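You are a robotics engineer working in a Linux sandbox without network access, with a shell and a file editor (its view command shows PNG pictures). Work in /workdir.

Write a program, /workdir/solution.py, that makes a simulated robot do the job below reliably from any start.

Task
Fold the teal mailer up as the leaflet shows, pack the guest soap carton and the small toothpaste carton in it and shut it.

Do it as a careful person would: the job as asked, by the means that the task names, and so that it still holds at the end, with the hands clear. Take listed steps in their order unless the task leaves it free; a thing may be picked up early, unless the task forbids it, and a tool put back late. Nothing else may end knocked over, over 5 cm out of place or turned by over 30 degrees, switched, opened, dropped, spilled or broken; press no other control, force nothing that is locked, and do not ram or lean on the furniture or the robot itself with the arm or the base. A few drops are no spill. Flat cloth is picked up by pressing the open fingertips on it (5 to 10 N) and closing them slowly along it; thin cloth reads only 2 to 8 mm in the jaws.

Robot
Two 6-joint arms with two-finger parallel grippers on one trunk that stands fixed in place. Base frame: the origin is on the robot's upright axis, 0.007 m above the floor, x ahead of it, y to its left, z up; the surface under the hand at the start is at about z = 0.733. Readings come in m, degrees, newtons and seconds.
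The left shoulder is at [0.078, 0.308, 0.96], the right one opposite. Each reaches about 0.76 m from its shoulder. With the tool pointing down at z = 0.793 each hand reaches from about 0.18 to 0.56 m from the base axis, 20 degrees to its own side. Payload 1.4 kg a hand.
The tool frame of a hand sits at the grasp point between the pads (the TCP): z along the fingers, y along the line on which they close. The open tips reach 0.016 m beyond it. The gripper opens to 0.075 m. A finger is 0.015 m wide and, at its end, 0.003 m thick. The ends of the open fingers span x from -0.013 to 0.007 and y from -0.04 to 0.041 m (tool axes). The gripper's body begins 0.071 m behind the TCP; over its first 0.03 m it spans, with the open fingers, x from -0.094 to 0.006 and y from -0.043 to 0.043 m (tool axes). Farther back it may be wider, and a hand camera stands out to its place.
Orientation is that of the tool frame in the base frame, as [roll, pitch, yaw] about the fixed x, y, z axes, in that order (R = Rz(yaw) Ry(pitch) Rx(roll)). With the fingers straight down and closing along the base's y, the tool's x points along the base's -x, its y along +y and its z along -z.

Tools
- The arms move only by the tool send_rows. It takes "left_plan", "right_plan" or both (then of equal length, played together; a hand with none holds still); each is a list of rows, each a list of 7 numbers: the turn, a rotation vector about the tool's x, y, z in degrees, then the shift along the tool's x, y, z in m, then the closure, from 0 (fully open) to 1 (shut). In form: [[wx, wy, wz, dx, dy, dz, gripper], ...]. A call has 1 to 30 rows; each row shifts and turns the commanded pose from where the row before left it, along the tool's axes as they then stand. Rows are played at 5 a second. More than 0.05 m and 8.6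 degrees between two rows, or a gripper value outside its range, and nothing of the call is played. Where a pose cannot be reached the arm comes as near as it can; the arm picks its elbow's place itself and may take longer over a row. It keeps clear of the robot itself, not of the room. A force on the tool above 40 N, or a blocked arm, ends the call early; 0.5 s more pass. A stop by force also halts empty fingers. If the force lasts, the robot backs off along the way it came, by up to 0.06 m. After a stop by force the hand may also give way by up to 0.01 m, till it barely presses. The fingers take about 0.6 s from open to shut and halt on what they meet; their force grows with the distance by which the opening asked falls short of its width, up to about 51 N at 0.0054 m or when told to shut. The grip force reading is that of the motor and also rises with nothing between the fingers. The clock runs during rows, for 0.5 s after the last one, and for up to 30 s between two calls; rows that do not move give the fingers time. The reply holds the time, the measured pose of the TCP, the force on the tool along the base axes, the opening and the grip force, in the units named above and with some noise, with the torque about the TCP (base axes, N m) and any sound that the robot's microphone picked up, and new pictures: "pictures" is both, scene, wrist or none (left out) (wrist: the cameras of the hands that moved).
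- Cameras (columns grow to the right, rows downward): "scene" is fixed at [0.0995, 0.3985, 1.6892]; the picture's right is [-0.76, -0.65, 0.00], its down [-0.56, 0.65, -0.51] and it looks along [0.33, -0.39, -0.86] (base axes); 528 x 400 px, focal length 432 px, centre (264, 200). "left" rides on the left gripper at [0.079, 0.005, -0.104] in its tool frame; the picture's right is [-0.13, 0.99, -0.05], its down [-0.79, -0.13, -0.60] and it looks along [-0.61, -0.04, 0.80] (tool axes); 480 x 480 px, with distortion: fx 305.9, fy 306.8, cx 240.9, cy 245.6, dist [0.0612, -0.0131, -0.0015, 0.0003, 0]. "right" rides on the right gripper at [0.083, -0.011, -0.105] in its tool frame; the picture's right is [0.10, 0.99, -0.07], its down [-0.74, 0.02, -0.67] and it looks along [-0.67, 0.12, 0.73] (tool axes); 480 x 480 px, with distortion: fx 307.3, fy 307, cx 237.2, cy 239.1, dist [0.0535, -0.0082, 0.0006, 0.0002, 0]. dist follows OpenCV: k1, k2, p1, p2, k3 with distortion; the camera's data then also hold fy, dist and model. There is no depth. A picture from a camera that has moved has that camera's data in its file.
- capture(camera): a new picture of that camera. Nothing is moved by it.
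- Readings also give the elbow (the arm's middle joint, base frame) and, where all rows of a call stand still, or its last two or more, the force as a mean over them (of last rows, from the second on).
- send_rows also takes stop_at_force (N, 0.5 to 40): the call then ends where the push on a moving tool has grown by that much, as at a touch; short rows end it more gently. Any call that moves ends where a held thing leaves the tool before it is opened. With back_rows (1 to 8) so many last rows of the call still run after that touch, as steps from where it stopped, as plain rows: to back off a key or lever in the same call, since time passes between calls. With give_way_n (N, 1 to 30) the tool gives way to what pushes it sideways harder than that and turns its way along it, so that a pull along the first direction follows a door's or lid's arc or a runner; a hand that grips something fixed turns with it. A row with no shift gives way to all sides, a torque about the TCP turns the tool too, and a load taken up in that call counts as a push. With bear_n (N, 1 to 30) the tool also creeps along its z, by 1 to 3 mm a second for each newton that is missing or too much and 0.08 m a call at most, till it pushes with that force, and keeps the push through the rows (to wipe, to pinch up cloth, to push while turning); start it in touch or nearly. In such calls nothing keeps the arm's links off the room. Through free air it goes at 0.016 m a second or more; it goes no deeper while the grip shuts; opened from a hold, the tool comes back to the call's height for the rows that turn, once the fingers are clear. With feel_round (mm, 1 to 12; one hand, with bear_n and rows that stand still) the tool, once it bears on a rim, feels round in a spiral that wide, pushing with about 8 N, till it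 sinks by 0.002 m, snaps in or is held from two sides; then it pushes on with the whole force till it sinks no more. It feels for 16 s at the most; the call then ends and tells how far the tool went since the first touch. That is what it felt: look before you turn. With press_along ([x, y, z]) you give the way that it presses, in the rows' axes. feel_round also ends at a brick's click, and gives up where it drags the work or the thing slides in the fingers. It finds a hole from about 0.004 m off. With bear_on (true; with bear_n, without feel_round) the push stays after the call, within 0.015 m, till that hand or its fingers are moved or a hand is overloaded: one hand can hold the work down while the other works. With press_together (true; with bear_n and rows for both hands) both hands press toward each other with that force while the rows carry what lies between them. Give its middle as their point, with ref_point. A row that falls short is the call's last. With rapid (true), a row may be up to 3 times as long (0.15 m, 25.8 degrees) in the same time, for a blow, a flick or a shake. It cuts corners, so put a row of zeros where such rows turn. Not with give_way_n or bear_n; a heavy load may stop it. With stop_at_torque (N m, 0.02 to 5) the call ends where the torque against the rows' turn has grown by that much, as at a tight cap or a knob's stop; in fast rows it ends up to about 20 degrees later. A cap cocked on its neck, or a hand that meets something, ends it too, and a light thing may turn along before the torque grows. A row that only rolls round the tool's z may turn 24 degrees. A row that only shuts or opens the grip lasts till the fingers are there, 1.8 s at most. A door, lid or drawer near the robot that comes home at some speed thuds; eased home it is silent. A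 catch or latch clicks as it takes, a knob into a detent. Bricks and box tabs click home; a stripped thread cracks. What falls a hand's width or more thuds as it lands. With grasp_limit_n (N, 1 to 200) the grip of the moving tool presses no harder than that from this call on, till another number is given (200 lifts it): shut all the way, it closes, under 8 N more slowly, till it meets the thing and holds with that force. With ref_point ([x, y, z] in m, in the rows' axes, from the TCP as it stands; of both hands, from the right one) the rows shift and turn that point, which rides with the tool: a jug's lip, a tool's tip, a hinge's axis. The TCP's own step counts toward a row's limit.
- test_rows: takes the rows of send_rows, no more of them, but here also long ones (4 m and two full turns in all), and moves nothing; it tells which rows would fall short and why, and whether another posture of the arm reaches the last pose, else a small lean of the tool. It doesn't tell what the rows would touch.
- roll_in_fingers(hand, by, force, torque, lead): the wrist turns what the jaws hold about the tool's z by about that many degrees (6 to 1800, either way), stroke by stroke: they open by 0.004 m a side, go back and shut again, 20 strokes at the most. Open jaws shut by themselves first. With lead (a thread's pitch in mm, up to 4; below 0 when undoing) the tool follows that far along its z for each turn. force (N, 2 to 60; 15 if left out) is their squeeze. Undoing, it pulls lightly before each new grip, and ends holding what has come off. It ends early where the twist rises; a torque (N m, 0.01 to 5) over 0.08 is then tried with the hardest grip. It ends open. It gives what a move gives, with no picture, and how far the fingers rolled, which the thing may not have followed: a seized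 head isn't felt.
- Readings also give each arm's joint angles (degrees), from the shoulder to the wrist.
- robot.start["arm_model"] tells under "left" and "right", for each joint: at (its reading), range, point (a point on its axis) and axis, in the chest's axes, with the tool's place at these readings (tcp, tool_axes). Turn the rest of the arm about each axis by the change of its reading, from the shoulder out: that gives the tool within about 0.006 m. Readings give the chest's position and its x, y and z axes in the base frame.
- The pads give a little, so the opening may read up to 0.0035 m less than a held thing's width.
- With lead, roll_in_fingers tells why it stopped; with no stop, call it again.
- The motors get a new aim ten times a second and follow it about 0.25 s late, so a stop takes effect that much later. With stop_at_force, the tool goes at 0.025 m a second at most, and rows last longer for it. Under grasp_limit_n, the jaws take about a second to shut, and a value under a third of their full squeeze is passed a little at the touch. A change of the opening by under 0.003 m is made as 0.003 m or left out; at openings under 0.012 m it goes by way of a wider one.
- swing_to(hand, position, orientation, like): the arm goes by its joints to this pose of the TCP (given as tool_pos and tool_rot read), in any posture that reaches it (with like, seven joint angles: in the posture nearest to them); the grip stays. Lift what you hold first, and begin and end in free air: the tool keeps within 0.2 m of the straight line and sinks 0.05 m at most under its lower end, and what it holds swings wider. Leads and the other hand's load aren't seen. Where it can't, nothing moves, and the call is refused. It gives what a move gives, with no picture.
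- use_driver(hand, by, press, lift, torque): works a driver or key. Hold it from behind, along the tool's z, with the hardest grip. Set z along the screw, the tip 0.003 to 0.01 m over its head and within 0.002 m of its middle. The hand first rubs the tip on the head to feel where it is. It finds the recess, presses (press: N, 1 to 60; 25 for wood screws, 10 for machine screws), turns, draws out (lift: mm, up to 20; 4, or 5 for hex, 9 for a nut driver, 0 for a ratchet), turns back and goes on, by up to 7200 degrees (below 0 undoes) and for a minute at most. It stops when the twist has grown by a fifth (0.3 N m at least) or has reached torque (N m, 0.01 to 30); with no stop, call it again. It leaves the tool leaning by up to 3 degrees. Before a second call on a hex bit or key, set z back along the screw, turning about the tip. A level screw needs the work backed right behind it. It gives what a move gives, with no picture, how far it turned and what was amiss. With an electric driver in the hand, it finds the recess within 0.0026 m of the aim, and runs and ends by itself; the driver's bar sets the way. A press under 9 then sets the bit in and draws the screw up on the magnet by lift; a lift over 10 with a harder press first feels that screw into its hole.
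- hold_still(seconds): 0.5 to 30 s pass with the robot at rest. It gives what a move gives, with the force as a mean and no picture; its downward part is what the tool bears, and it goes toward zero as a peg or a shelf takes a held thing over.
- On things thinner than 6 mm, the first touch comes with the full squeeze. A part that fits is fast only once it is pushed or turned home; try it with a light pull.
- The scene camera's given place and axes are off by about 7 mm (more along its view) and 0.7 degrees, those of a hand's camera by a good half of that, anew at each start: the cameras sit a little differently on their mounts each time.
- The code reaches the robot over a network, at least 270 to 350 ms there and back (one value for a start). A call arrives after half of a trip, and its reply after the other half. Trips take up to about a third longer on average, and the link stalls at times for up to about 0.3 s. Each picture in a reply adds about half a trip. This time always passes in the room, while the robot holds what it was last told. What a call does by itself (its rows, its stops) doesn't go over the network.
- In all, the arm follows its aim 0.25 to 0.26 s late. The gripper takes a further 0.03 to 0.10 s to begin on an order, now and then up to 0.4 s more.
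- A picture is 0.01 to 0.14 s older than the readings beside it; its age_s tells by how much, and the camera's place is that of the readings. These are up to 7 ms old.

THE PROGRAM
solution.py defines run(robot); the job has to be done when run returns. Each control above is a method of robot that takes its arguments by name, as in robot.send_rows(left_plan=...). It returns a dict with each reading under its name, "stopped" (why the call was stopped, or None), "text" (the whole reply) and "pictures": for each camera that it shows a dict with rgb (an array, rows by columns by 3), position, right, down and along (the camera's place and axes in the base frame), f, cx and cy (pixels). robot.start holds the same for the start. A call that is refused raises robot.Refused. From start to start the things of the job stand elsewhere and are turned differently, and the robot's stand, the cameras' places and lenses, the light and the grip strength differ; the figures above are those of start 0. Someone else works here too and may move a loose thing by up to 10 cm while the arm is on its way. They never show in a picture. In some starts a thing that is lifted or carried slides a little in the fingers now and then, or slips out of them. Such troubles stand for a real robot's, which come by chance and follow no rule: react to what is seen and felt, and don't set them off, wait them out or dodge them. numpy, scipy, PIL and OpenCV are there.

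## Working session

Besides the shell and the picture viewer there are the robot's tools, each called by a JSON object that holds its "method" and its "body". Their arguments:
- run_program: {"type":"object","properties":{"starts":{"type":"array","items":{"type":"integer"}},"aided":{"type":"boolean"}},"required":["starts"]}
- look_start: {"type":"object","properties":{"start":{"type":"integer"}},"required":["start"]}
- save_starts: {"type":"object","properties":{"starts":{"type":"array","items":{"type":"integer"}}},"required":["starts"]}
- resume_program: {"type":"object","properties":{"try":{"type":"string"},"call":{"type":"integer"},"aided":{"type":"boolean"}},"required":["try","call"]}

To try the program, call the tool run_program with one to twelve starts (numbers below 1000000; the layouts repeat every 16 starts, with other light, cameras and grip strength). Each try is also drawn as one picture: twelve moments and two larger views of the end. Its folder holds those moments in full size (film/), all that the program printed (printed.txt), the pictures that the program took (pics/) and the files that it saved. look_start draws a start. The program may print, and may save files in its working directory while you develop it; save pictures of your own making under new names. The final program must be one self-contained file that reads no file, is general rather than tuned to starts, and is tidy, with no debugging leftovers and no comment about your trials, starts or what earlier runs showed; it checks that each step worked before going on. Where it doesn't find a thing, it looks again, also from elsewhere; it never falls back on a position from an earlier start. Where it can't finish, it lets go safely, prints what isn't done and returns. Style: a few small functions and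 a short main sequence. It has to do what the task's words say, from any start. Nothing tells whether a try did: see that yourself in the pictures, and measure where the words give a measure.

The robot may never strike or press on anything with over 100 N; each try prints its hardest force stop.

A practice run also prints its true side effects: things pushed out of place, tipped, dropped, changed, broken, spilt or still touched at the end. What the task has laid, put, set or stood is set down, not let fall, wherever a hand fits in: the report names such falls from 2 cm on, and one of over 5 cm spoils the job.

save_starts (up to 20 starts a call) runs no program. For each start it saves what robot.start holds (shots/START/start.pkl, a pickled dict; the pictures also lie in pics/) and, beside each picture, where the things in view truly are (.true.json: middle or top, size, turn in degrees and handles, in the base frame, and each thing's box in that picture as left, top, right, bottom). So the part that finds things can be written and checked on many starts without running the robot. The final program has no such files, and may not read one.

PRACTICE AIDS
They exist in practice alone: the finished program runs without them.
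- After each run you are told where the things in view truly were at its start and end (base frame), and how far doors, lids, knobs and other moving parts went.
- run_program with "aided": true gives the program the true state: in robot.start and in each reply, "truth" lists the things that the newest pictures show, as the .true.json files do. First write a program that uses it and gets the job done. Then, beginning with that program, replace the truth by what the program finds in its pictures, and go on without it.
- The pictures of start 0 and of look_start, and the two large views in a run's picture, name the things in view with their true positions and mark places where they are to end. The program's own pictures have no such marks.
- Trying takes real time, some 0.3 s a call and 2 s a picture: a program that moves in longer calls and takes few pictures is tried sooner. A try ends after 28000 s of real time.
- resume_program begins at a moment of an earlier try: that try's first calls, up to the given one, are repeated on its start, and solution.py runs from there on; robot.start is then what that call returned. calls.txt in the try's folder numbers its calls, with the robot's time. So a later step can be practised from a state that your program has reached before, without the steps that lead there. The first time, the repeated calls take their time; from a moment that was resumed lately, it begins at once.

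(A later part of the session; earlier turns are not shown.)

View /workdir/v/a.png

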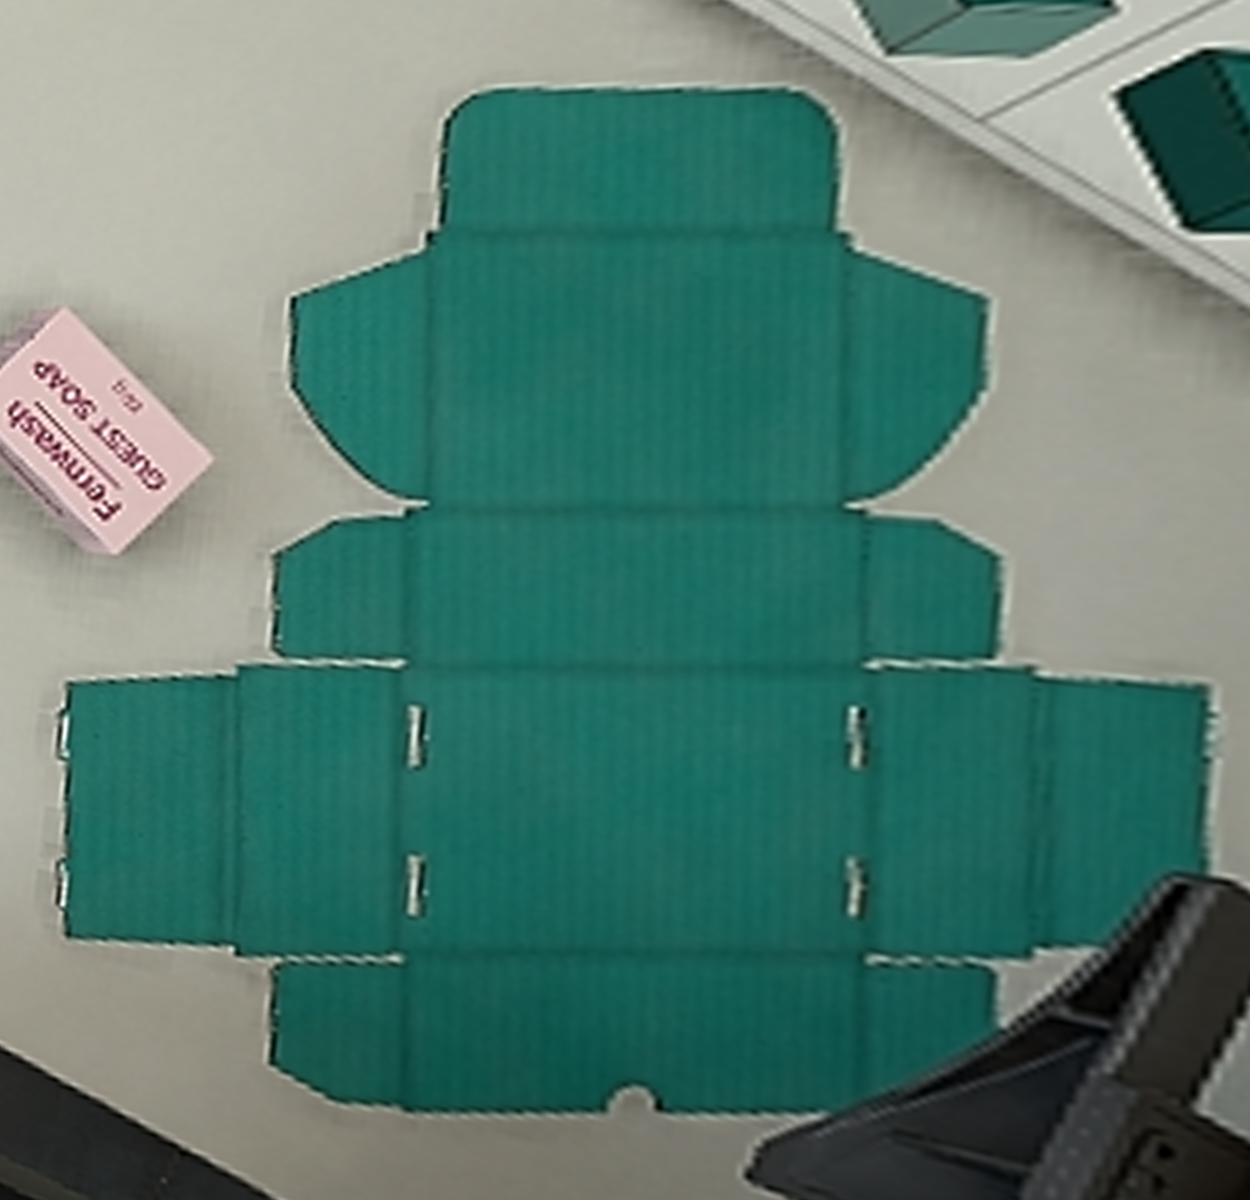

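View /workdir/v/c.png

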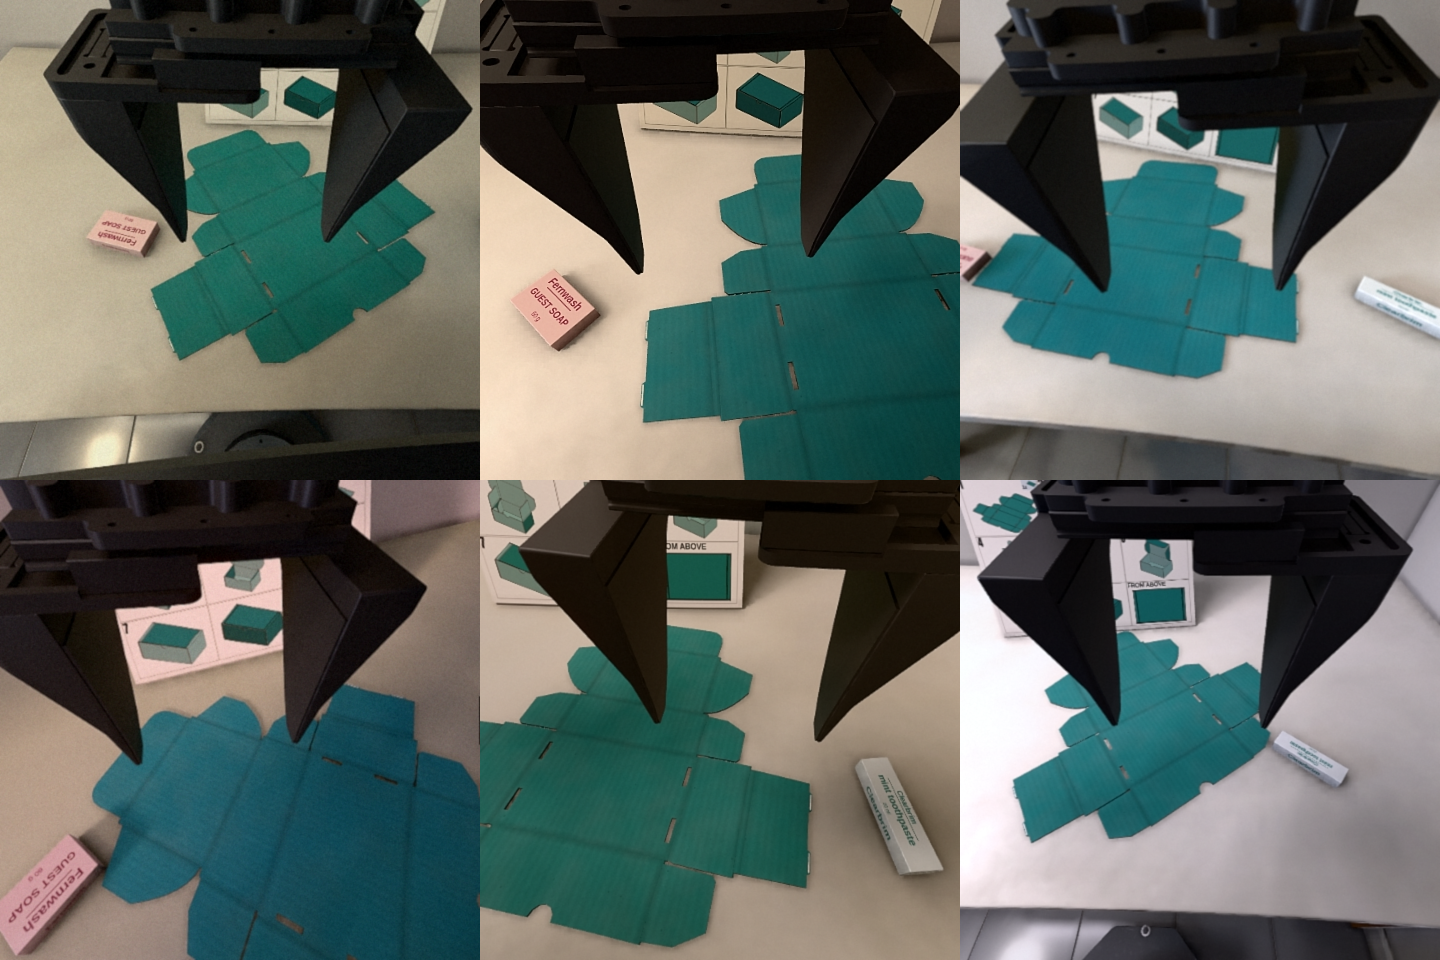

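```bash
cd /workdir; cat > lib0.py <<'E'
import numpy as np, cv2, time
from scipy.spatial.transform import Rotation as Rot
np.set_printoptions(precision=4,suppress=True,linewidth=200)
def rpy(a): return Rot.from_euler('xyz',a,degrees=True).as_matrix()
def rv(v): return Rot.from_rotvec(v,degrees=True).as_matrix()
def unit(v): v=np.array(v,float); return v/np.linalg.norm(v)
def frame(z,x):
    z=unit(z); x=np.array(x,float); x=unit(x-z*(x@z)); return np.stack([x,np.cross(z,x),z],1)
DOWN=frame([0,0,-1],[-1,0,0])
class Bot:
    def __init__(s,robot):
        s.r=robot; s.last=robot.start
        s.cmd={h:s.meas(h) for h in('left','right')}
        s.g={h:float(np.clip(1-s.last[h+'_gripper_width']/.075,0,1)) for h in s.cmd}
    def meas(s,h): return np.array(s.last[h+'_tool_pos']),rpy(s.last[h+'_tool_rot'])
    def move(s,step=.03,pictures='none',wait=0,**kw):
        goal={h:kw.pop(h) for h in('left','right') if h in kw}
        n=1
        for h,(p,R,g) in goal.items():
            n=max(n,int(np.ceil(np.linalg.norm(p-s.cmd[h][0])/step)),int(np.ceil(np.degrees(Rot.from_matrix(s.cmd[h][1].T@R).magnitude())/8)))
        for h,(p,R,g) in goal.items():
            p0,R0=s.cmd[h]; w=Rot.from_matrix(R0.T@R).as_rotvec(degrees=True)/n
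            kw[h+'_plan']=[[*map(float,w),*map(float,(R0@rv(w*i)).T@(p-p0)/n),g] for i in range(n)]+[[0,0,0,0,0,0,g]]*wait
            s.cmd[h]=(np.array(p,float),R); s.g[h]=g
        t=time.time()
        s.last=s.r.send_rows(pictures=pictures,**kw)
        for h in goal:
            p,R=s.meas(h)
            print('%.1f %.1fs'%(s.last['clock'],time.time()-t),h,'cmd',s.cmd[h][0],'err',(p-s.cmd[h][0])*1000,Rot.from_matrix(R@s.cmd[h][1].T).as_rotvec(degrees=True).round(1),'F',s.last[h+'_force'],s.last['stopped'])
        return s.last
E
cat > e1.py <<'E'
def run(robot):
    import os
    print(os.getcwd(),os.listdir('.'))
    print([a for a in dir(robot) if not a.startswith('_')])
    b=Bot(robot)
    r=b.move(right=([.55,-.2,.98],frame([1,0,-.9],[-1,0,-1]),0),pictures='both'); print(r['text']); print(r.keys()); print(r['truth'][:3])
    r=b.move(right=([.62,-.12,.98],frame([1,0,-1.3],[-1,0,-1]),0),pictures='wrist')
    r=b.move(right=([.62,-.02,.98],frame([1,0,-1.3],[-1,0,-1]),0),pictures='wrist')
    r=b.move(right=([.62,-.12,.90],frame([1,0,-1.3],[-1,0,-1]),0),pictures='wrist')
    r=b.move(right=([.38,-.08,.9],DOWN,0))
    for i in range(3): r=b.move(right=([.38,-.08,.9],DOWN,0))
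    RL=frame([0,-1,-.6],[0,0,-1])
    r=b.move(left=([.40,.04,.96],RL,0),pictures='both')
    r=b.move(right=([.38,-.08,.9],DOWN,1),left=([.40,.04,.96],RL,0),wait=4,pictures='both')
    R2=rv([0,0,90])@DOWN
    r=b.move(right=([.38,-.1,.9],R2,1),left=([.40,.06,.96],RL,0),pictures='both')
    r=b.move(right=([.38,-.1,.9],R2,0),left=([.40,.06,.96],RL,0),wait=4,pictures='both')
    print(r['text'])
    print(robot.test_rows(right_plan=[[0,0,0,0,0,.05,0],[0,0,0,0,1,0,0]])['text'])
E
cat lib0.py e1.py > solution.py
```

```text
(no output)
```

{"method": "run_program", "body": {"starts": [13], "aided": true}}

```text
start 13: the program ran to its end; ended at 28 s after 13 calls; force stops 0; side effects: none; picture: runs/003_start13/film.png
truly, at the start (base frame, m): teal mailer middle [0.405, -0.054, 0.738], turned -95.0 degrees; guest soap carton middle [0.573, 0.145, 0.746], turned 154.0 degrees; teal mailer inside top [0.409, -0.055, 0.74], turned -95.0 degrees; small toothpaste carton middle [0.376, -0.484, 0.746], turned -82.0 degrees; teal mailer right inner wall middle [0.387, -0.248, 0.738], turned to 0.0 degrees (shut 90.0, open 0.0); teal mailer right front ear middle [0.308, -0.161, 0.738], turned to -0.0 degrees (shut 90.0, open 0.0); teal mailer right wall top middle [0.39, -0.214, 0.738], turned to 0.0 degrees (shut 90.0, open 0.0); teal mailer right outer wall middle [0.393, -0.179, 0.738], turned to -0.0 degrees (shut 90.0, open 0.0); teal mailer right back ear middle [0.48, -0.177, 0.738], turned to 0.0 degrees (shut 90.0, open 0.0); teal mailer front wall middle [0.317, -0.046, 0.738], turned to 0.0 degrees (shut 90.0, open 0.0); teal mailer back wall middle [0.493, -0.063, 0.738], turned to -0.0 degrees (shut 90.0, open 0.0); teal mailer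 right lid wing middle [0.569, -0.175, 0.738], turned to 0.0 degrees (shut 90.0, open 0.0); teal mailer left front ear middle [0.329, 0.068, 0.738], turned to -0.0 degrees (shut 90.0, open 0.0); teal mailer lid middle [0.579, -0.071, 0.738], turned to -0.0 degrees (shut 90.0, open 0.0); teal mailer left inner wall middle [0.423, 0.139, 0.738], turned to 0.0 degrees (shut 90.0, open 0.0); teal mailer left outer wall middle [0.416, 0.07, 0.738], turned to -0.0 degrees (shut 90.0, open 0.0)
truly, at the end (base frame, m): teal mailer middle [0.405, -0.054, 0.738], turned -95.0 degrees; guest soap carton middle [0.573, 0.145, 0.746], turned 154.0 degrees; teal mailer inside top [0.409, -0.055, 0.74], turned -95.0 degrees; small toothpaste carton middle [0.376, -0.484, 0.746], turned -82.0 degrees; teal mailer right wall top middle [0.39, -0.214, 0.738], turned to 0.0 degrees (shut 90.0, open 0.0); teal mailer right outer wall middle [0.393, -0.179, 0.738], turned to -0.0 degrees (shut 90.0, open 0.0); teal mailer right inner wall middle [0.387, -0.248, 0.738], turned to 0.0 degrees (shut 90.0, open 0.0); teal mailer right front ear middle [0.308, -0.161, 0.738], turned to -0.0 degrees (shut 90.0, open 0.0); teal mailer right back ear middle [0.48, -0.177, 0.738], turned to 0.0 degrees (shut 90.0, open 0.0); teal mailer left outer wall middle [0.416, 0.07, 0.738], turned to -0.0 degrees (shut 90.0, open 0.0); teal mailer left wall top middle [0.42, 0.105, 0.738], turned to 0.0 degrees (shut 90.0, open 0.0); teal mailer front wall middle [0.317, -0.046, 0.738], turned to 0.0 degrees (shut 90.0, open 0.0); teal mailer left front ear middle [0.329, 0.068, 0.738], turned to -0.0 degrees (shut 90.0, open 0.0); teal mailer left inner wall middle [0.423, 0.139, 0.738], turned to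 0.0 degrees (shut 90.0, open 0.0); teal mailer back wall middle [0.493, -0.063, 0.738], turned to -0.0 degrees (shut 90.0, open 0.0); teal mailer left back ear middle [0.502, 0.052, 0.738], turned to 0.0 degrees (shut 90.0, open 0.0)
truly, parts that move: teal mailer right inner wall turns from 90 (shut) to 0 (open) degrees: 0 at the start, 0 to 0 on the way, 0 at the end; teal mailer right front ear turns from 90 (shut) to 0 (open) degrees: -0 at the start, -0 to -0 on the way, -0 at the end; teal mailer right wall top turns from 90 (shut) to 0 (open) degrees: 0 at the start, 0 to 0 on the way, 0 at the end; teal mailer right outer wall turns from 90 (shut) to 0 (open) degrees: -0 at the start, -0 to -0 on the way, -0 at the end; teal mailer right back ear turns from 90 (shut) to 0 (open) degrees: 0 at the start, 0 to 0 on the way, 0 at the end; teal mailer front wall turns from 90 (shut) to 0 (open) degrees: 0 at the start, 0 to 0 on the way, 0 at the end; teal mailer back wall turns from 90 (shut) to 0 (open) degrees: -0 at the start, -0 to -0 on the way, -0 at the end; teal mailer right lid wing turns from 90 (shut) to 0 (open) degrees: 0 at the start, 0 to 0 on the way, 0 at the end
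 -0.12  0.98] err [ 1.5  0.1 13.2] [ 1.1 -2.6  0.8] F [-4.1, -1.2, 0.2] None
6.0 1.2s right cmd [ 0.62 -0.02  0.98] err [ -2.5 -99.5   7.7] [ 0.8 -1.3  0.5] F [-3.8, -1.7, -1.2] None
8.1 1.5s right cmd [ 0.62 -0.12  0.9 ] err [ -8.9 -99.8 -16.4] [-0.6  2.4 -1. ] F [4.9, 0.7, 0.3] None
10.9 1.5s right cmd [ 0.38 -0.08  0.9 ] err [   4.3 -101.    -9.2] [-0.8 -0.5  0.7] F [2.8, 2.1, 0.3] None
12.0 0.6s right cmd [ 0.38 -0.08  0.9 ] err [   2.4 -101.    -9. ] [-0.8 -0.2  0.4] F [3.8, 0.4, 1.5] None
13.1 0.6s right cmd [ 0.38 -0.08  0.9 ] err [   2.4 -101.    -9. ] [-0.8 -0.2  0.4] F [3.7, 1.3, 0.1] None
14.2 0.7s right cmd [ 0.38 -0.08  0.9 ] err [   2.4 -101.    -9. ] [-0.8 -0.2  0.4] F [4.4, 1.3, -0.2] None
17.8 3.0s left cmd [0.4  0.04 0.96] err [-6.4  6.8 -5.6] [2.  2.  1.7] F [-4.1, 0.4, 0.2] None
20.4 2.1s left cmd [0.4  0.04 0.96] err [-4.2  5.2 -3.6] [1.2 1.1 1.1] F [-3.7, 0.8, -0.9] None
20.4 2.1s right cmd [ 0.38 -0.08  0.9 ] err [   1.6 -100.5   -8.4] [-0.8 -0.3  0.2] F [3.1, 0.9, 0.3] None
24.2 2.9s left cmd [0.4  0.06 0.96] err [ 0.3 -1.6 -3.6] [ 0.8 -0.2  0.5] F [-0.9, -0.8, -0.3] None
24.2 2.9s right cmd [ 0.38 -0.1   0.9 ] err [  -3.8 -100.5   -6.7] [-0.9  0.5 -2.3] F [3.6, 1.3, -0.6] None
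27.0 2.1s left cmd [0.4  0.06 0.96] err [-0.2 -1.1 -3.7] [ 0.8 -0.   0.5] F [-1.8, 0.0, -0.1] None
27.0 2.1s right cmd [ 0.38 -0.1   0.9 ] err [  -1.7 -100.2   -6.7] [-0.8  0.3 -0.7] F [3.5, 1.7, 1.0] None
clock: 27.0
left_tool_pos: [0.3998, 0.0589, 0.9563]
left_tool_rot: [179.9, 58.2, 90.4]
left_force: [-1.8, 0.0, -0.1]
left_mean force: [-1.5, -0.64, -0.53]
left_ft_torque: [0.04, -0.05, 0.07]
left_gripper_width: 0.0751
left_finger_force: 0.0
left_joint angles: [20.0, 13.6, 0.0, 106.5, 30.5, 37.2, -54.8]
left_elbow: [0.137, 0.2721, 1.2171]
right_tool_pos: [0.3783, -0.2002, 0.8933]
right_tool_rot: [179.7, -0.8, -90.7]
right_force: [3.5, 1.7, 1.0]
right_mean force: [3.51, 1.22, 0.01]
right_ft_torque: [0.01, 0.04, -0.01]
right_gripper_width: 0.0751
right_finger_force: 0.0
right_joint angles: [24.6, 20.3, 0.0, 100.7, 59.6, 90.6, -64.7]
right_elbow: [0.1611, -0.2541, 1.2079]
left joints allow a turn about the tool's z of: [60.0, -180.0]
right joints allow a turn about the tool's z of: [190.0, -50.0]
chest position: [-0.0001, -0.0001, 0.96]
chest axes: [[1.0, 0.0, 0.0], [0.0, 1.0, 0.0], [0.0, 0.0, 1.0]]
right hand would fall short: row 2 (row 2: the arm would meet the robot's body; short by 0.833 m and 0.0 degrees; no clear posture reaches the last pose from here)
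```

```bash
cd /workdir; head -c 5000 runs/003_start13/printed.txt | cut -c1-700 | head -42; cat runs/003_start13/calls.txt | cut -c1-200; ls runs/003_start13 runs/003_start13/*/ | head -80 | tr '\n' ' '
```

```text
/workdir/runs/003_start13 ['.link', 'solution.py', 'printed.txt', 'pics']
['Refused', 'start']
2.6 2.2s right cmd [ 0.55 -0.2   0.98] err [-8.4 -1.7 -2.5] [ 0.6  1.7 -0.2] F [-3.0, -0.9, -0.6] None
clock: 2.6
left_tool_pos: [0.367, 0.4569, 0.9501]
left_tool_rot: [179.2, 0.4, -179.3]
left_force: [0.4, -0.1, 0.1]
left_ft_torque: [-0.02, -0.02, 0.02]
left_gripper_width: 0.0751
left_finger_force: 0.1
left_joint angles: [-23.9, 24.6, 0.0, 81.3, 73.4, 90.6, -23.2]
left_elbow: [0.179, 0.353, 1.2]
right_tool_pos: [0.5416, -0.2017, 0.9775]
right_tool_rot: [179.1, 46.3, 179.1]
right_force: [-3.0, -0.9, -0.6]
right_ft_torque: [0.04, 0.07, 0.02]
right_gripper_width: 0.0751
right_finger_force: 0.1
right_joint angles: [13.9, 17.8, 0.0, 94.0, 22.6, 99.8, 10.3]
right_elbow: [0.158, -0.2759, 1.211]
right joints allow a turn about the tool's z of: [110.0, -130.0]
chest position: [-0.0001, -0.0001, 0.96]
chest axes: [[1.0, 0.0, 0.0], [0.0, 1.0, 0.0], [0.0, 0.0, 1.0]]
dict_keys(['stopped', 'text', 'clock', 'left_tool_pos', 'left_tool_rot', 'left_force', 'left_ft_torque', 'left_gripper_width', 'left_finger_force', 'left_joint angles', 'left_elbow', 'right_tool_pos', 'right_tool_rot', 'right_force', 'right_ft_torque', 'right_gripper_width', 'right_finger_force', 'right_joint angles', 'right_elbow', "right joints allow a turn about the tool's z of", 'chest position', 'chest axes', 'truth', 'pictures'])
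[{'name': 'teal mailer', 'centre': [0.405, -0.054, 0.738], 'size': [0.186, 0.113, 0.003], 'yaw': -95.0, 'tilt': 0, 'foot_top_z': [0.737, 0.74]}, {'name': 'guest soap carton', 'centre': [0.573, 0.145, 0.746], 'size': [0.072, 0.046, 0.018], 'yaw': 154.0, 'tilt': 0, 'foot_top_z': [0.737, 0.755]}, {'name': 'teal mailer inside', 'top': [0.409, -0.055, 0.74], 'size': [0.142, 0.086], 'yaw': -95.0}]
4.8 1.6s right cmd [ 0.62 -0.12  0.98] err [ 1.5  0.1 13.2] [ 1.1 -2.6  0.8] F [-4.1, -1.2, 0.2] None
6.0 1.2s right cmd [ 0.62 -0.02  0.98] err [ -2.5 -99.5   7.7] [ 0.8 -1.3  0.5] F [-3.8, -1.7, -1.2] None
8.1 1.5s right cmd [ 0.62 -0.12  0.9 ] err [ -8.9 -99.8 -16.4] [-0.6  2.4 -1. ] F [4.9, 0.7, 0.3] None
10.9 1.5s right cmd [ 0.38 -0.08  0.9 ] err [   4.3 -101.    -9.2] [-0.8 -0.5  0.7] F [2.8, 2.1, 0.3] None
12.0 0.6s right cmd [ 0.38 -0.08  0.9 ] err [   2.4 -101.    -9. ] [-0.8 -0.2  0.4] F [3.8, 0.4, 1.5] None
13.1 0.6s right cmd [ 0.38 -0.08  0.9 ] err [   2.4 -101.    -9. ] [-0.8 -0.2  0.4] F [3.7, 1.3, 0.1] None
14.2 0.7s right cmd [ 0.38 -0.08  0.9 ] err [   2.4 -101.    -9. ] [-0.8 -0.2  0.4] F [4.4, 1.3, -0.2] None
17.8 3.0s left cmd [0.4  0.04 0.96] err [-6.4  6.8 -5.6] [2.  2.  1.7] F [-4.1, 0.4, 0.2] None
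20.4 2.1s left cmd [0.4  0.04 0.96] err [-4.2  5.2 -3.6] [1.2 1.1 1.1] F [-3.7, 0.8, -0.9] None
20.4 2.1s right cmd [ 0.38 -0.08  0.9 ] err [   1.6 -100.5   -8.4] [-0.8 -0.3  0.2] F [3.1, 0.9, 0.3] None
24.2 2.9s left cmd [0.4  0.06 0.96] err [ 0.3 -1.6 -3.6] [ 0.8 -0.2  0.5] F [-0.9, -0.8, -0.3] None
24.2 2.9s right cmd [ 0.38 -0.1   0.9 ] err [  -3.8 -100.5   -6.7] [-0.9  0.5 -2.3] F [3.6, 1.3, -0.6] None
27.0 2.1s left cmd [0.4  0.06 0.96] err [-0.2 -1.1 -3.7] [ 0.8 -0.   0.5] F [-1.8, 0.0, -0.1] None
27.0 2.1s right cmd [ 0.38 -0.1   0.9 ] err [  -1.7 -100.2   -6.7] [-0.8  0.3 -0.7] F [3.5, 1.7, 1.0] None
clock: 27.0
left_tool_pos: [0.3998, 0.0589, 0.9563]
left_tool_rot: [179.9, 58.2, 90.4]
1 2.6 s send_rows
2 4.8 s send_rows
3 6.0 s send_rows
4 8.1 s send_rows
5 10.9 s send_rows
6 12.0 s send_rows
7 13.1 s send_rows
8 14.2 s send_rows
9 17.8 s send_rows
10 20.4 s send_rows
11 24.2 s send_rows
12 27.0 s send_rows
13 27.8 s test_rows
runs/003_start13: calls.txt film film.png pics printed.txt solution.py  runs/003_start13/film/: 00_0s.png 01_3s.png 02_3s.png 03_8s.png 04_13s.png 05_18s.png 06_18s.png 07_20s.png 08_24s.png 09_27s.png 10_27s.png 11_28s.png  runs/003_start13/pics/: 000_left.json 000_left.png 000_right.json 000_right.png 000_scene.json 000_scene.png 001_right.json 001_right.png 001_scene.json 001_scene.png 002_right.json 002_right.png 003_right.json 003_right.png 004_right.json 004_right.png 011_left.json 011_left.png 011_scene.json 011_scene.png 012_left.json 012_left.png 012_right.json 012_right.png 012_scene.json 012_scene.png 013_left.json 013_left.png 013_right.json 013_right.png 013_scene.json 013_scene.png 014_left.json 014_left.png 014_right.json 014_right.png 014_scene.json 014_scene.png 
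```

View /workdir/runs/003_start13/film.png

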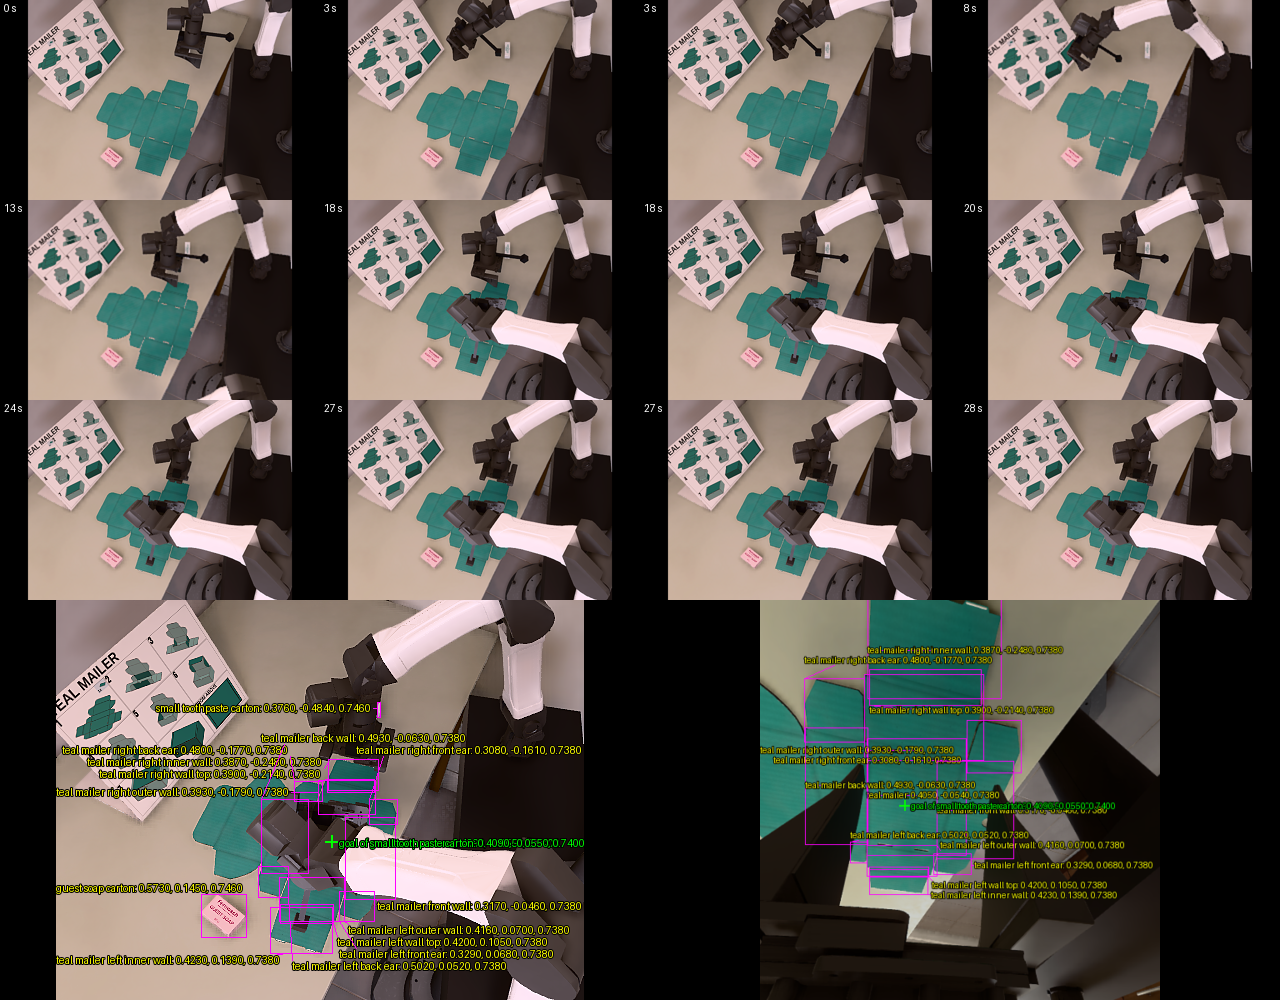

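```bash
cd /workdir; cat > mont.py <<'E'
import sys,glob,os
from PIL import Image,ImageDraw
# usage: mont.py rundir cols size name...   (hand pictures are turned upright)
d=sys.argv[1]
if not os.path.isdir(d): d=sorted(glob.glob(f'runs/{d}*'))[-1] if d!='L' else sorted(glob.glob('runs/*'),key=lambda s:int(s[5:].split('_')[0]))[-1]
cols=int(sys.argv[2]); S=int(sys.argv[3]); fs=[]
for n in sys.argv[4:]: fs+=sorted(glob.glob(f'{d}/pics/{n}.png')) or sorted(glob.glob(f'{d}/{n}.png')) or sorted(glob.glob(f'{d}/{n}.jpg'))
rows=(len(fs)+cols-1)//cols
W=Image.new('RGB',(S*cols,S*rows))
for i,f in enumerate(fs):
    im=Image.open(f).convert('RGB')
    if 'pics/' in f and 'scene' not in f: im=im.rotate(180)
    im=im.point(lambda v:int(255*(v/255)**.65))
    im=im.resize((S,S*im.height//im.width),Image.LANCZOS); ImageDraw.Draw(im).text((3,3),os.path.basename(f),fill=(255,255,0))
    W.paste(im,((i%cols)*S,(i//cols)*S))
W.save('v/a.png'); print(d,len(fs))
E
python3 mont.py 003 3 480 001_right 002_right 004_right 011_left 013_left 014_left
```

```text
runs/003_start13 6
```

View /workdir/v/a.png

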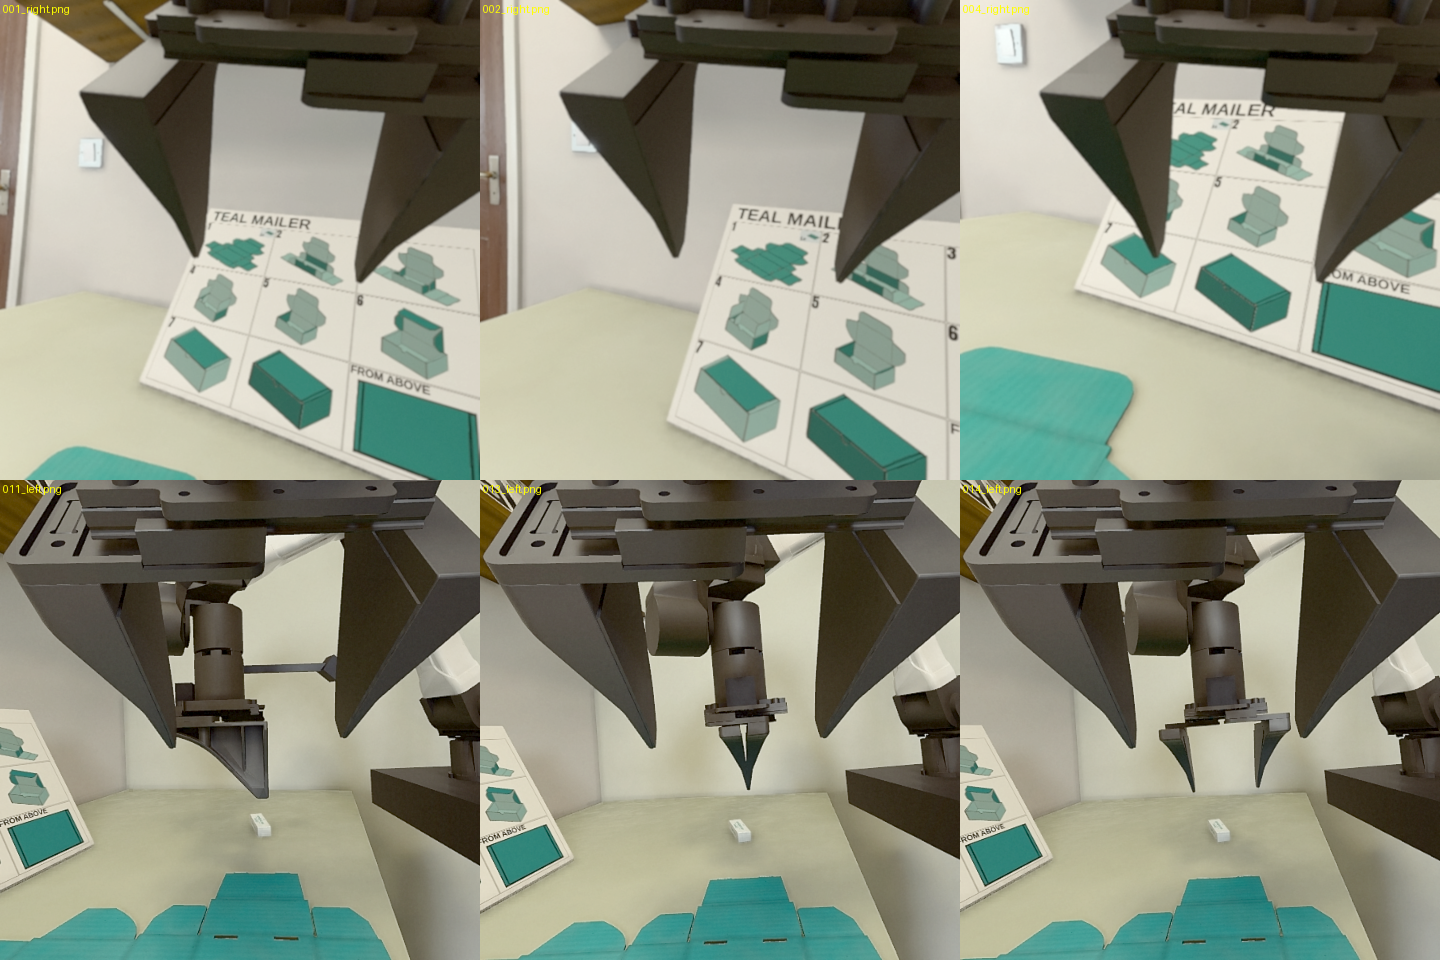

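```bash
cd /workdir; cat > kin0.py <<'E'
import pickle,numpy as np
from scipy.spatial.transform import Rotation as Rot
np.set_printoptions(precision=4,suppress=True,linewidth=200)
def fk(m,q):
    R=np.eye(3);t=np.zeros(3); pts=[];axs=[]
    for a,p,q0,qq in zip(m['axis'],m['point'],m['at'],q):
        a=np.array(a);p=np.array(p)
        pts.append(R@p+t);axs.append(R@a)
        if not a.any(): continue
        r=Rot.from_rotvec(a/np.linalg.norm(a)*(qq-q0),degrees=True).as_matrix()
        t=R@(p-r@p)+t;R=R@r
    return R@m['tcp']+t,R@np.array(m['tool_axes']).T,np.array(pts),np.array(axs)
for s in (0,5):
  d=pickle.load(open(f'shots/{s}/start.pkl','rb'))
  for h in('left','right'):
    p,R,pts,axs=fk(d['arm_model'][h],[0,0,0,90,90,90,0])
    print(h,p,R.ravel());print(np.c_[pts,axs])
E
python3 kin0.py
```

```text
left [0.281  0.3    0.0837] [-1.     -0.      0.0001 -0.      1.      0.     -0.0001 -0.     -1.    ]
[[ 0.06    0.3    -0.0409  0.      0.     -1.    ]
 [ 0.08    0.3     0.     -0.0001  1.      0.    ]
 [ 0.08    0.3     0.      0.      0.      0.    ]
 [ 0.0801  0.3     0.264  -0.0001  1.     -0.    ]
 [ 0.325   0.3     0.324  -0.0001  1.     -0.    ]
 [ 0.3645  0.3     0.25    1.      0.0001  0.0001]
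 [ 0.325   0.3     0.2147 -0.0001 -0.      1.    ]]
right [ 0.281  -0.3001  0.0837] [-1.      0.      0.      0.0001  1.      0.0001 -0.      0.0001 -1.    ]
[[ 0.06   -0.3    -0.0409  0.      0.      1.    ]
 [ 0.08   -0.3    -0.      0.0001  1.      0.    ]
 [ 0.08   -0.3    -0.      0.      0.      0.    ]
 [ 0.08   -0.3     0.264   0.0001  1.      0.    ]
 [ 0.325  -0.3     0.324   0.0001  1.      0.    ]
 [ 0.3645 -0.3001  0.25   -1.      0.0001 -0.    ]
 [ 0.325  -0.3     0.2147  0.      0.0001 -1.    ]]
left [0.281  0.3    0.0837] [-1.     -0.      0.0001 -0.      1.     -0.     -0.0001 -0.     -1.    ]
[[ 0.06    0.3    -0.0409  0.      0.     -1.    ]
 [ 0.08    0.2999 -0.      0.      1.      0.    ]
 [ 0.08    0.2999 -0.      0.      0.      0.    ]
 [ 0.08    0.2999  0.2641  0.      1.     -0.    ]
 [ 0.325   0.3     0.324   0.      1.      0.    ]
 [ 0.3645  0.3     0.25    1.     -0.      0.    ]
 [ 0.325   0.3     0.2147 -0.0001  0.      1.    ]]
right [ 0.281  -0.3001  0.0837] [-1.      0.0001 -0.0001  0.      1.      0.      0.0001  0.0001 -1.    ]
[[ 0.06   -0.3    -0.0409  0.      0.      1.    ]
 [ 0.08   -0.3     0.      0.0001  1.      0.    ]
 [ 0.08   -0.3     0.      0.      0.      0.    ]
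 [ 0.08   -0.3     0.264   0.0001  1.      0.    ]
 [ 0.325  -0.3     0.3239  0.0001  1.      0.    ]
 [ 0.3645 -0.3     0.2499 -1.      0.0001  0.0001]
 [ 0.3251 -0.3     0.2147 -0.0001  0.     -1.    ]]
```

```bash
cd /workdir; cat > kin.py <<'E'
import numpy as np, cv2, time
from scipy.spatial.transform import Rotation as Rot
np.set_printoptions(precision=4,suppress=True,linewidth=200)
def rpy(a): return Rot.from_euler('xyz',a,degrees=True).as_matrix()
def rv(v): return Rot.from_rotvec(v,degrees=True).as_matrix()
def unit(v): v=np.array(v,float); return v/np.linalg.norm(v)
def frame(z,x):
    z=unit(z); x=np.array(x,float); x=unit(x-z*(x@z)); return np.stack([x,np.cross(z,x),z],1)
DOWN=frame([0,0,-1],[-1,0,0])
def ik(h,p,R):
    w=np.array(p)-R@[.044,0,.1663]-[.06,.3 if h=='left' else -.3,.96]
    a=np.arctan2(w[1],w[0]); c,s=np.cos(a),np.sin(a)
    M=np.array([[c,s,0],[-s,c,0],[0,0,1]])@R
    pitch=np.arctan2(M[0,2],M[2,2])%(2*np.pi); side=-np.arcsin(np.clip(M[1,2],-1,1)); roll=np.arctan2(M[1,0],M[1,1])
    r=np.hypot(w[0],w[1])-.02-.074*np.sin(pitch); z=w[2]-.074*np.cos(pitch)
    d=np.hypot(r,z); L1,L2=.264,np.hypot(.245,.06)
    e=np.arccos(np.clip((d*d-L1*L1-L2*L2)/(2*L1*L2),-1,1))
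    j2=np.arctan2(r,z)-np.arctan2(L2*np.sin(e),L1+L2*np.cos(e)); j4=e+np.arctan2(.06,.245)
    q=np.degrees([a,j2,j4,pitch-j2-j4,side,roll])
    margin=min((L1+L2-d)*500,118-q[1],175-q[2],88-abs(q[3]),88-abs(q[4]),118-abs(q[5]))
    return q,margin
E
python3 -c "
from kin import *
print(ik('left',[0.3998, 0.0589, 0.9563],rpy([179.9, 58.2, 90.4])))
print(ik('right',[0.5416, -0.2017, 0.9775],rpy([179.1, 46.3, 179.1])))
print(ik('right',[.62,-.12,.98],frame([1,0,-1.3],[-1,0,-1])))
print(ik('right',[.62,-.02,.98],frame([1,0,-1.3],[-1,0,-1])))
"; cat runs/003_start13/pics/003_right.json;cat runs/003_start13/pics/002_right.json
```

```text
(array([-19.9526,  13.5551, 106.522 ,  30.498 ,  52.7712,  54.7484]), np.float64(35.22882128440415))
(array([13.9206, 17.8808, 93.8986, 22.7252,  9.7717, 10.3304]), np.float64(60.55201982382297))
(array([20.0397, 62.6811, 13.7608, 67.7041, 12.0597, 16.1253]), np.float64(-1.845231364818234))
(array([29.5705, 64.6215, 13.7608, 67.8337, 17.511 , 24.215 ]), np.float64(-22.03282733458756))
{"position": [0.4838, -0.124, 1.0174], "right": [-0.1363, 0.9859, -0.0978], "down": [0.1363, 0.1164, 0.9839], "along": [0.9812, 0.1208, -0.1502], "f": 284.3, "cx": 226.9, "cy": 254.4, "fy": 284.2, "dist": [0.0889, -0.0376, 0.0002, -0.0006, 0], "model": "radial", "age_s": 0.038}{"position": [0.4873, -0.1253, 1.0201], "right": [-0.1384, 0.9859, -0.0947], "down": [0.1136, 0.1108, 0.9873], "along": [0.9838, 0.1259, -0.1274], "f": 284.3, "cx": 226.9, "cy": 254.4, "fy": 284.2, "dist": [0.0889, -0.0376, 0.0002, -0.0006, 0], "model": "radial", "age_s": 0.045}
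```

```bash
cd /workdir; sed -n '/^class Bot/,$p' lib0.py > bot0.py
sed -i 's/^        n=1$/        n=1\n        for h,(p,R,g) in goal.items():\n            if ik(h,p,R)[1]<1: print("UNREACHABLE",h,p,ik(h,p,R)); return/' bot0.py
cat >> bot0.py <<'E'
import pickle
LOG=[]
def keep(b,tag):
    LOG.append((tag,b.last)); pickle.dump(LOG,open('log.pkl','wb'))
    ex=[l for l in b.last['text'].split('\n') if not l.startswith(('clock','left','right_','right j','chest'))]
    if ex: print('   TEXT',ex)
E
cat > e2.py <<'E'
def run(robot):
    b=Bot(robot)
    b.move(right=([.42,-.2,.90],DOWN,0))
    b.move(right=([.66,-.13,.96],frame([1,0,-1.5],[-1,0,-1]),0),pictures='wrist');keep(b,'leaf')
    b.move(right=([.69,-.13,.96],frame([1,0,-.8],[-1,0,-1]),0),pictures='wrist');keep(b,'leaf')
    b.move(right=([.38,-.08,.88],DOWN,0))
    RL=frame([0,-1,-.7],[0,0,-1])
    b.move(left=([.40,.15,.95],RL,0))
    b.move(right=([.38,-.05,.88],DOWN,1),left=([.41,.03,.95],RL,0),wait=4,pictures='wrist');keep(b,'side')
    b.move(right=([.40,-.1,.88],DOWN,1),left=([.41,.10,.95],RL,0))
    R2=rv([0,0,90])@DOWN
    b.move(right=([.41,-.1,.89],R2,1))
    b.move(left=([.41,.03,.93],RL,0),pictures='wrist');keep(b,'front')
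    b.move(right=([.41,-.1,.89],R2,.5),left=([.41,.03,.93],RL,0),wait=4,pictures='wrist');keep(b,'front2')
    b.move(left=([.35,.35,.95],DOWN,0))
    for h,sg in(('right',-1),('left',1)):
        for p,yaw,tilt in[((.4,.15,.86),90,0),((.4,.2,.8),90,0),((.3,.1,.82),30,0),((.3,.05,.9),0,0),((.45,.1,.85),0,0),((.5,.1,.82),45,0),((.4,.12,.82),45,30),((.4,.12,.82),45,-20),((.38,.1,.82),-30,0)]:
            R=rv([0,0,-sg*yaw])@rv([0,-tilt,0])@DOWN
            if b.move(**{h:([p[0],-.05+sg*p[1],p[2]],R,0)},wait=2,pictures='wrist'): keep(b,'cal')
        b.move(**{h:([.35,.35*sg,.95],DOWN,0)})
E
cat kin.py bot0.py e2.py > solution.py
```

```text
(no output)
```

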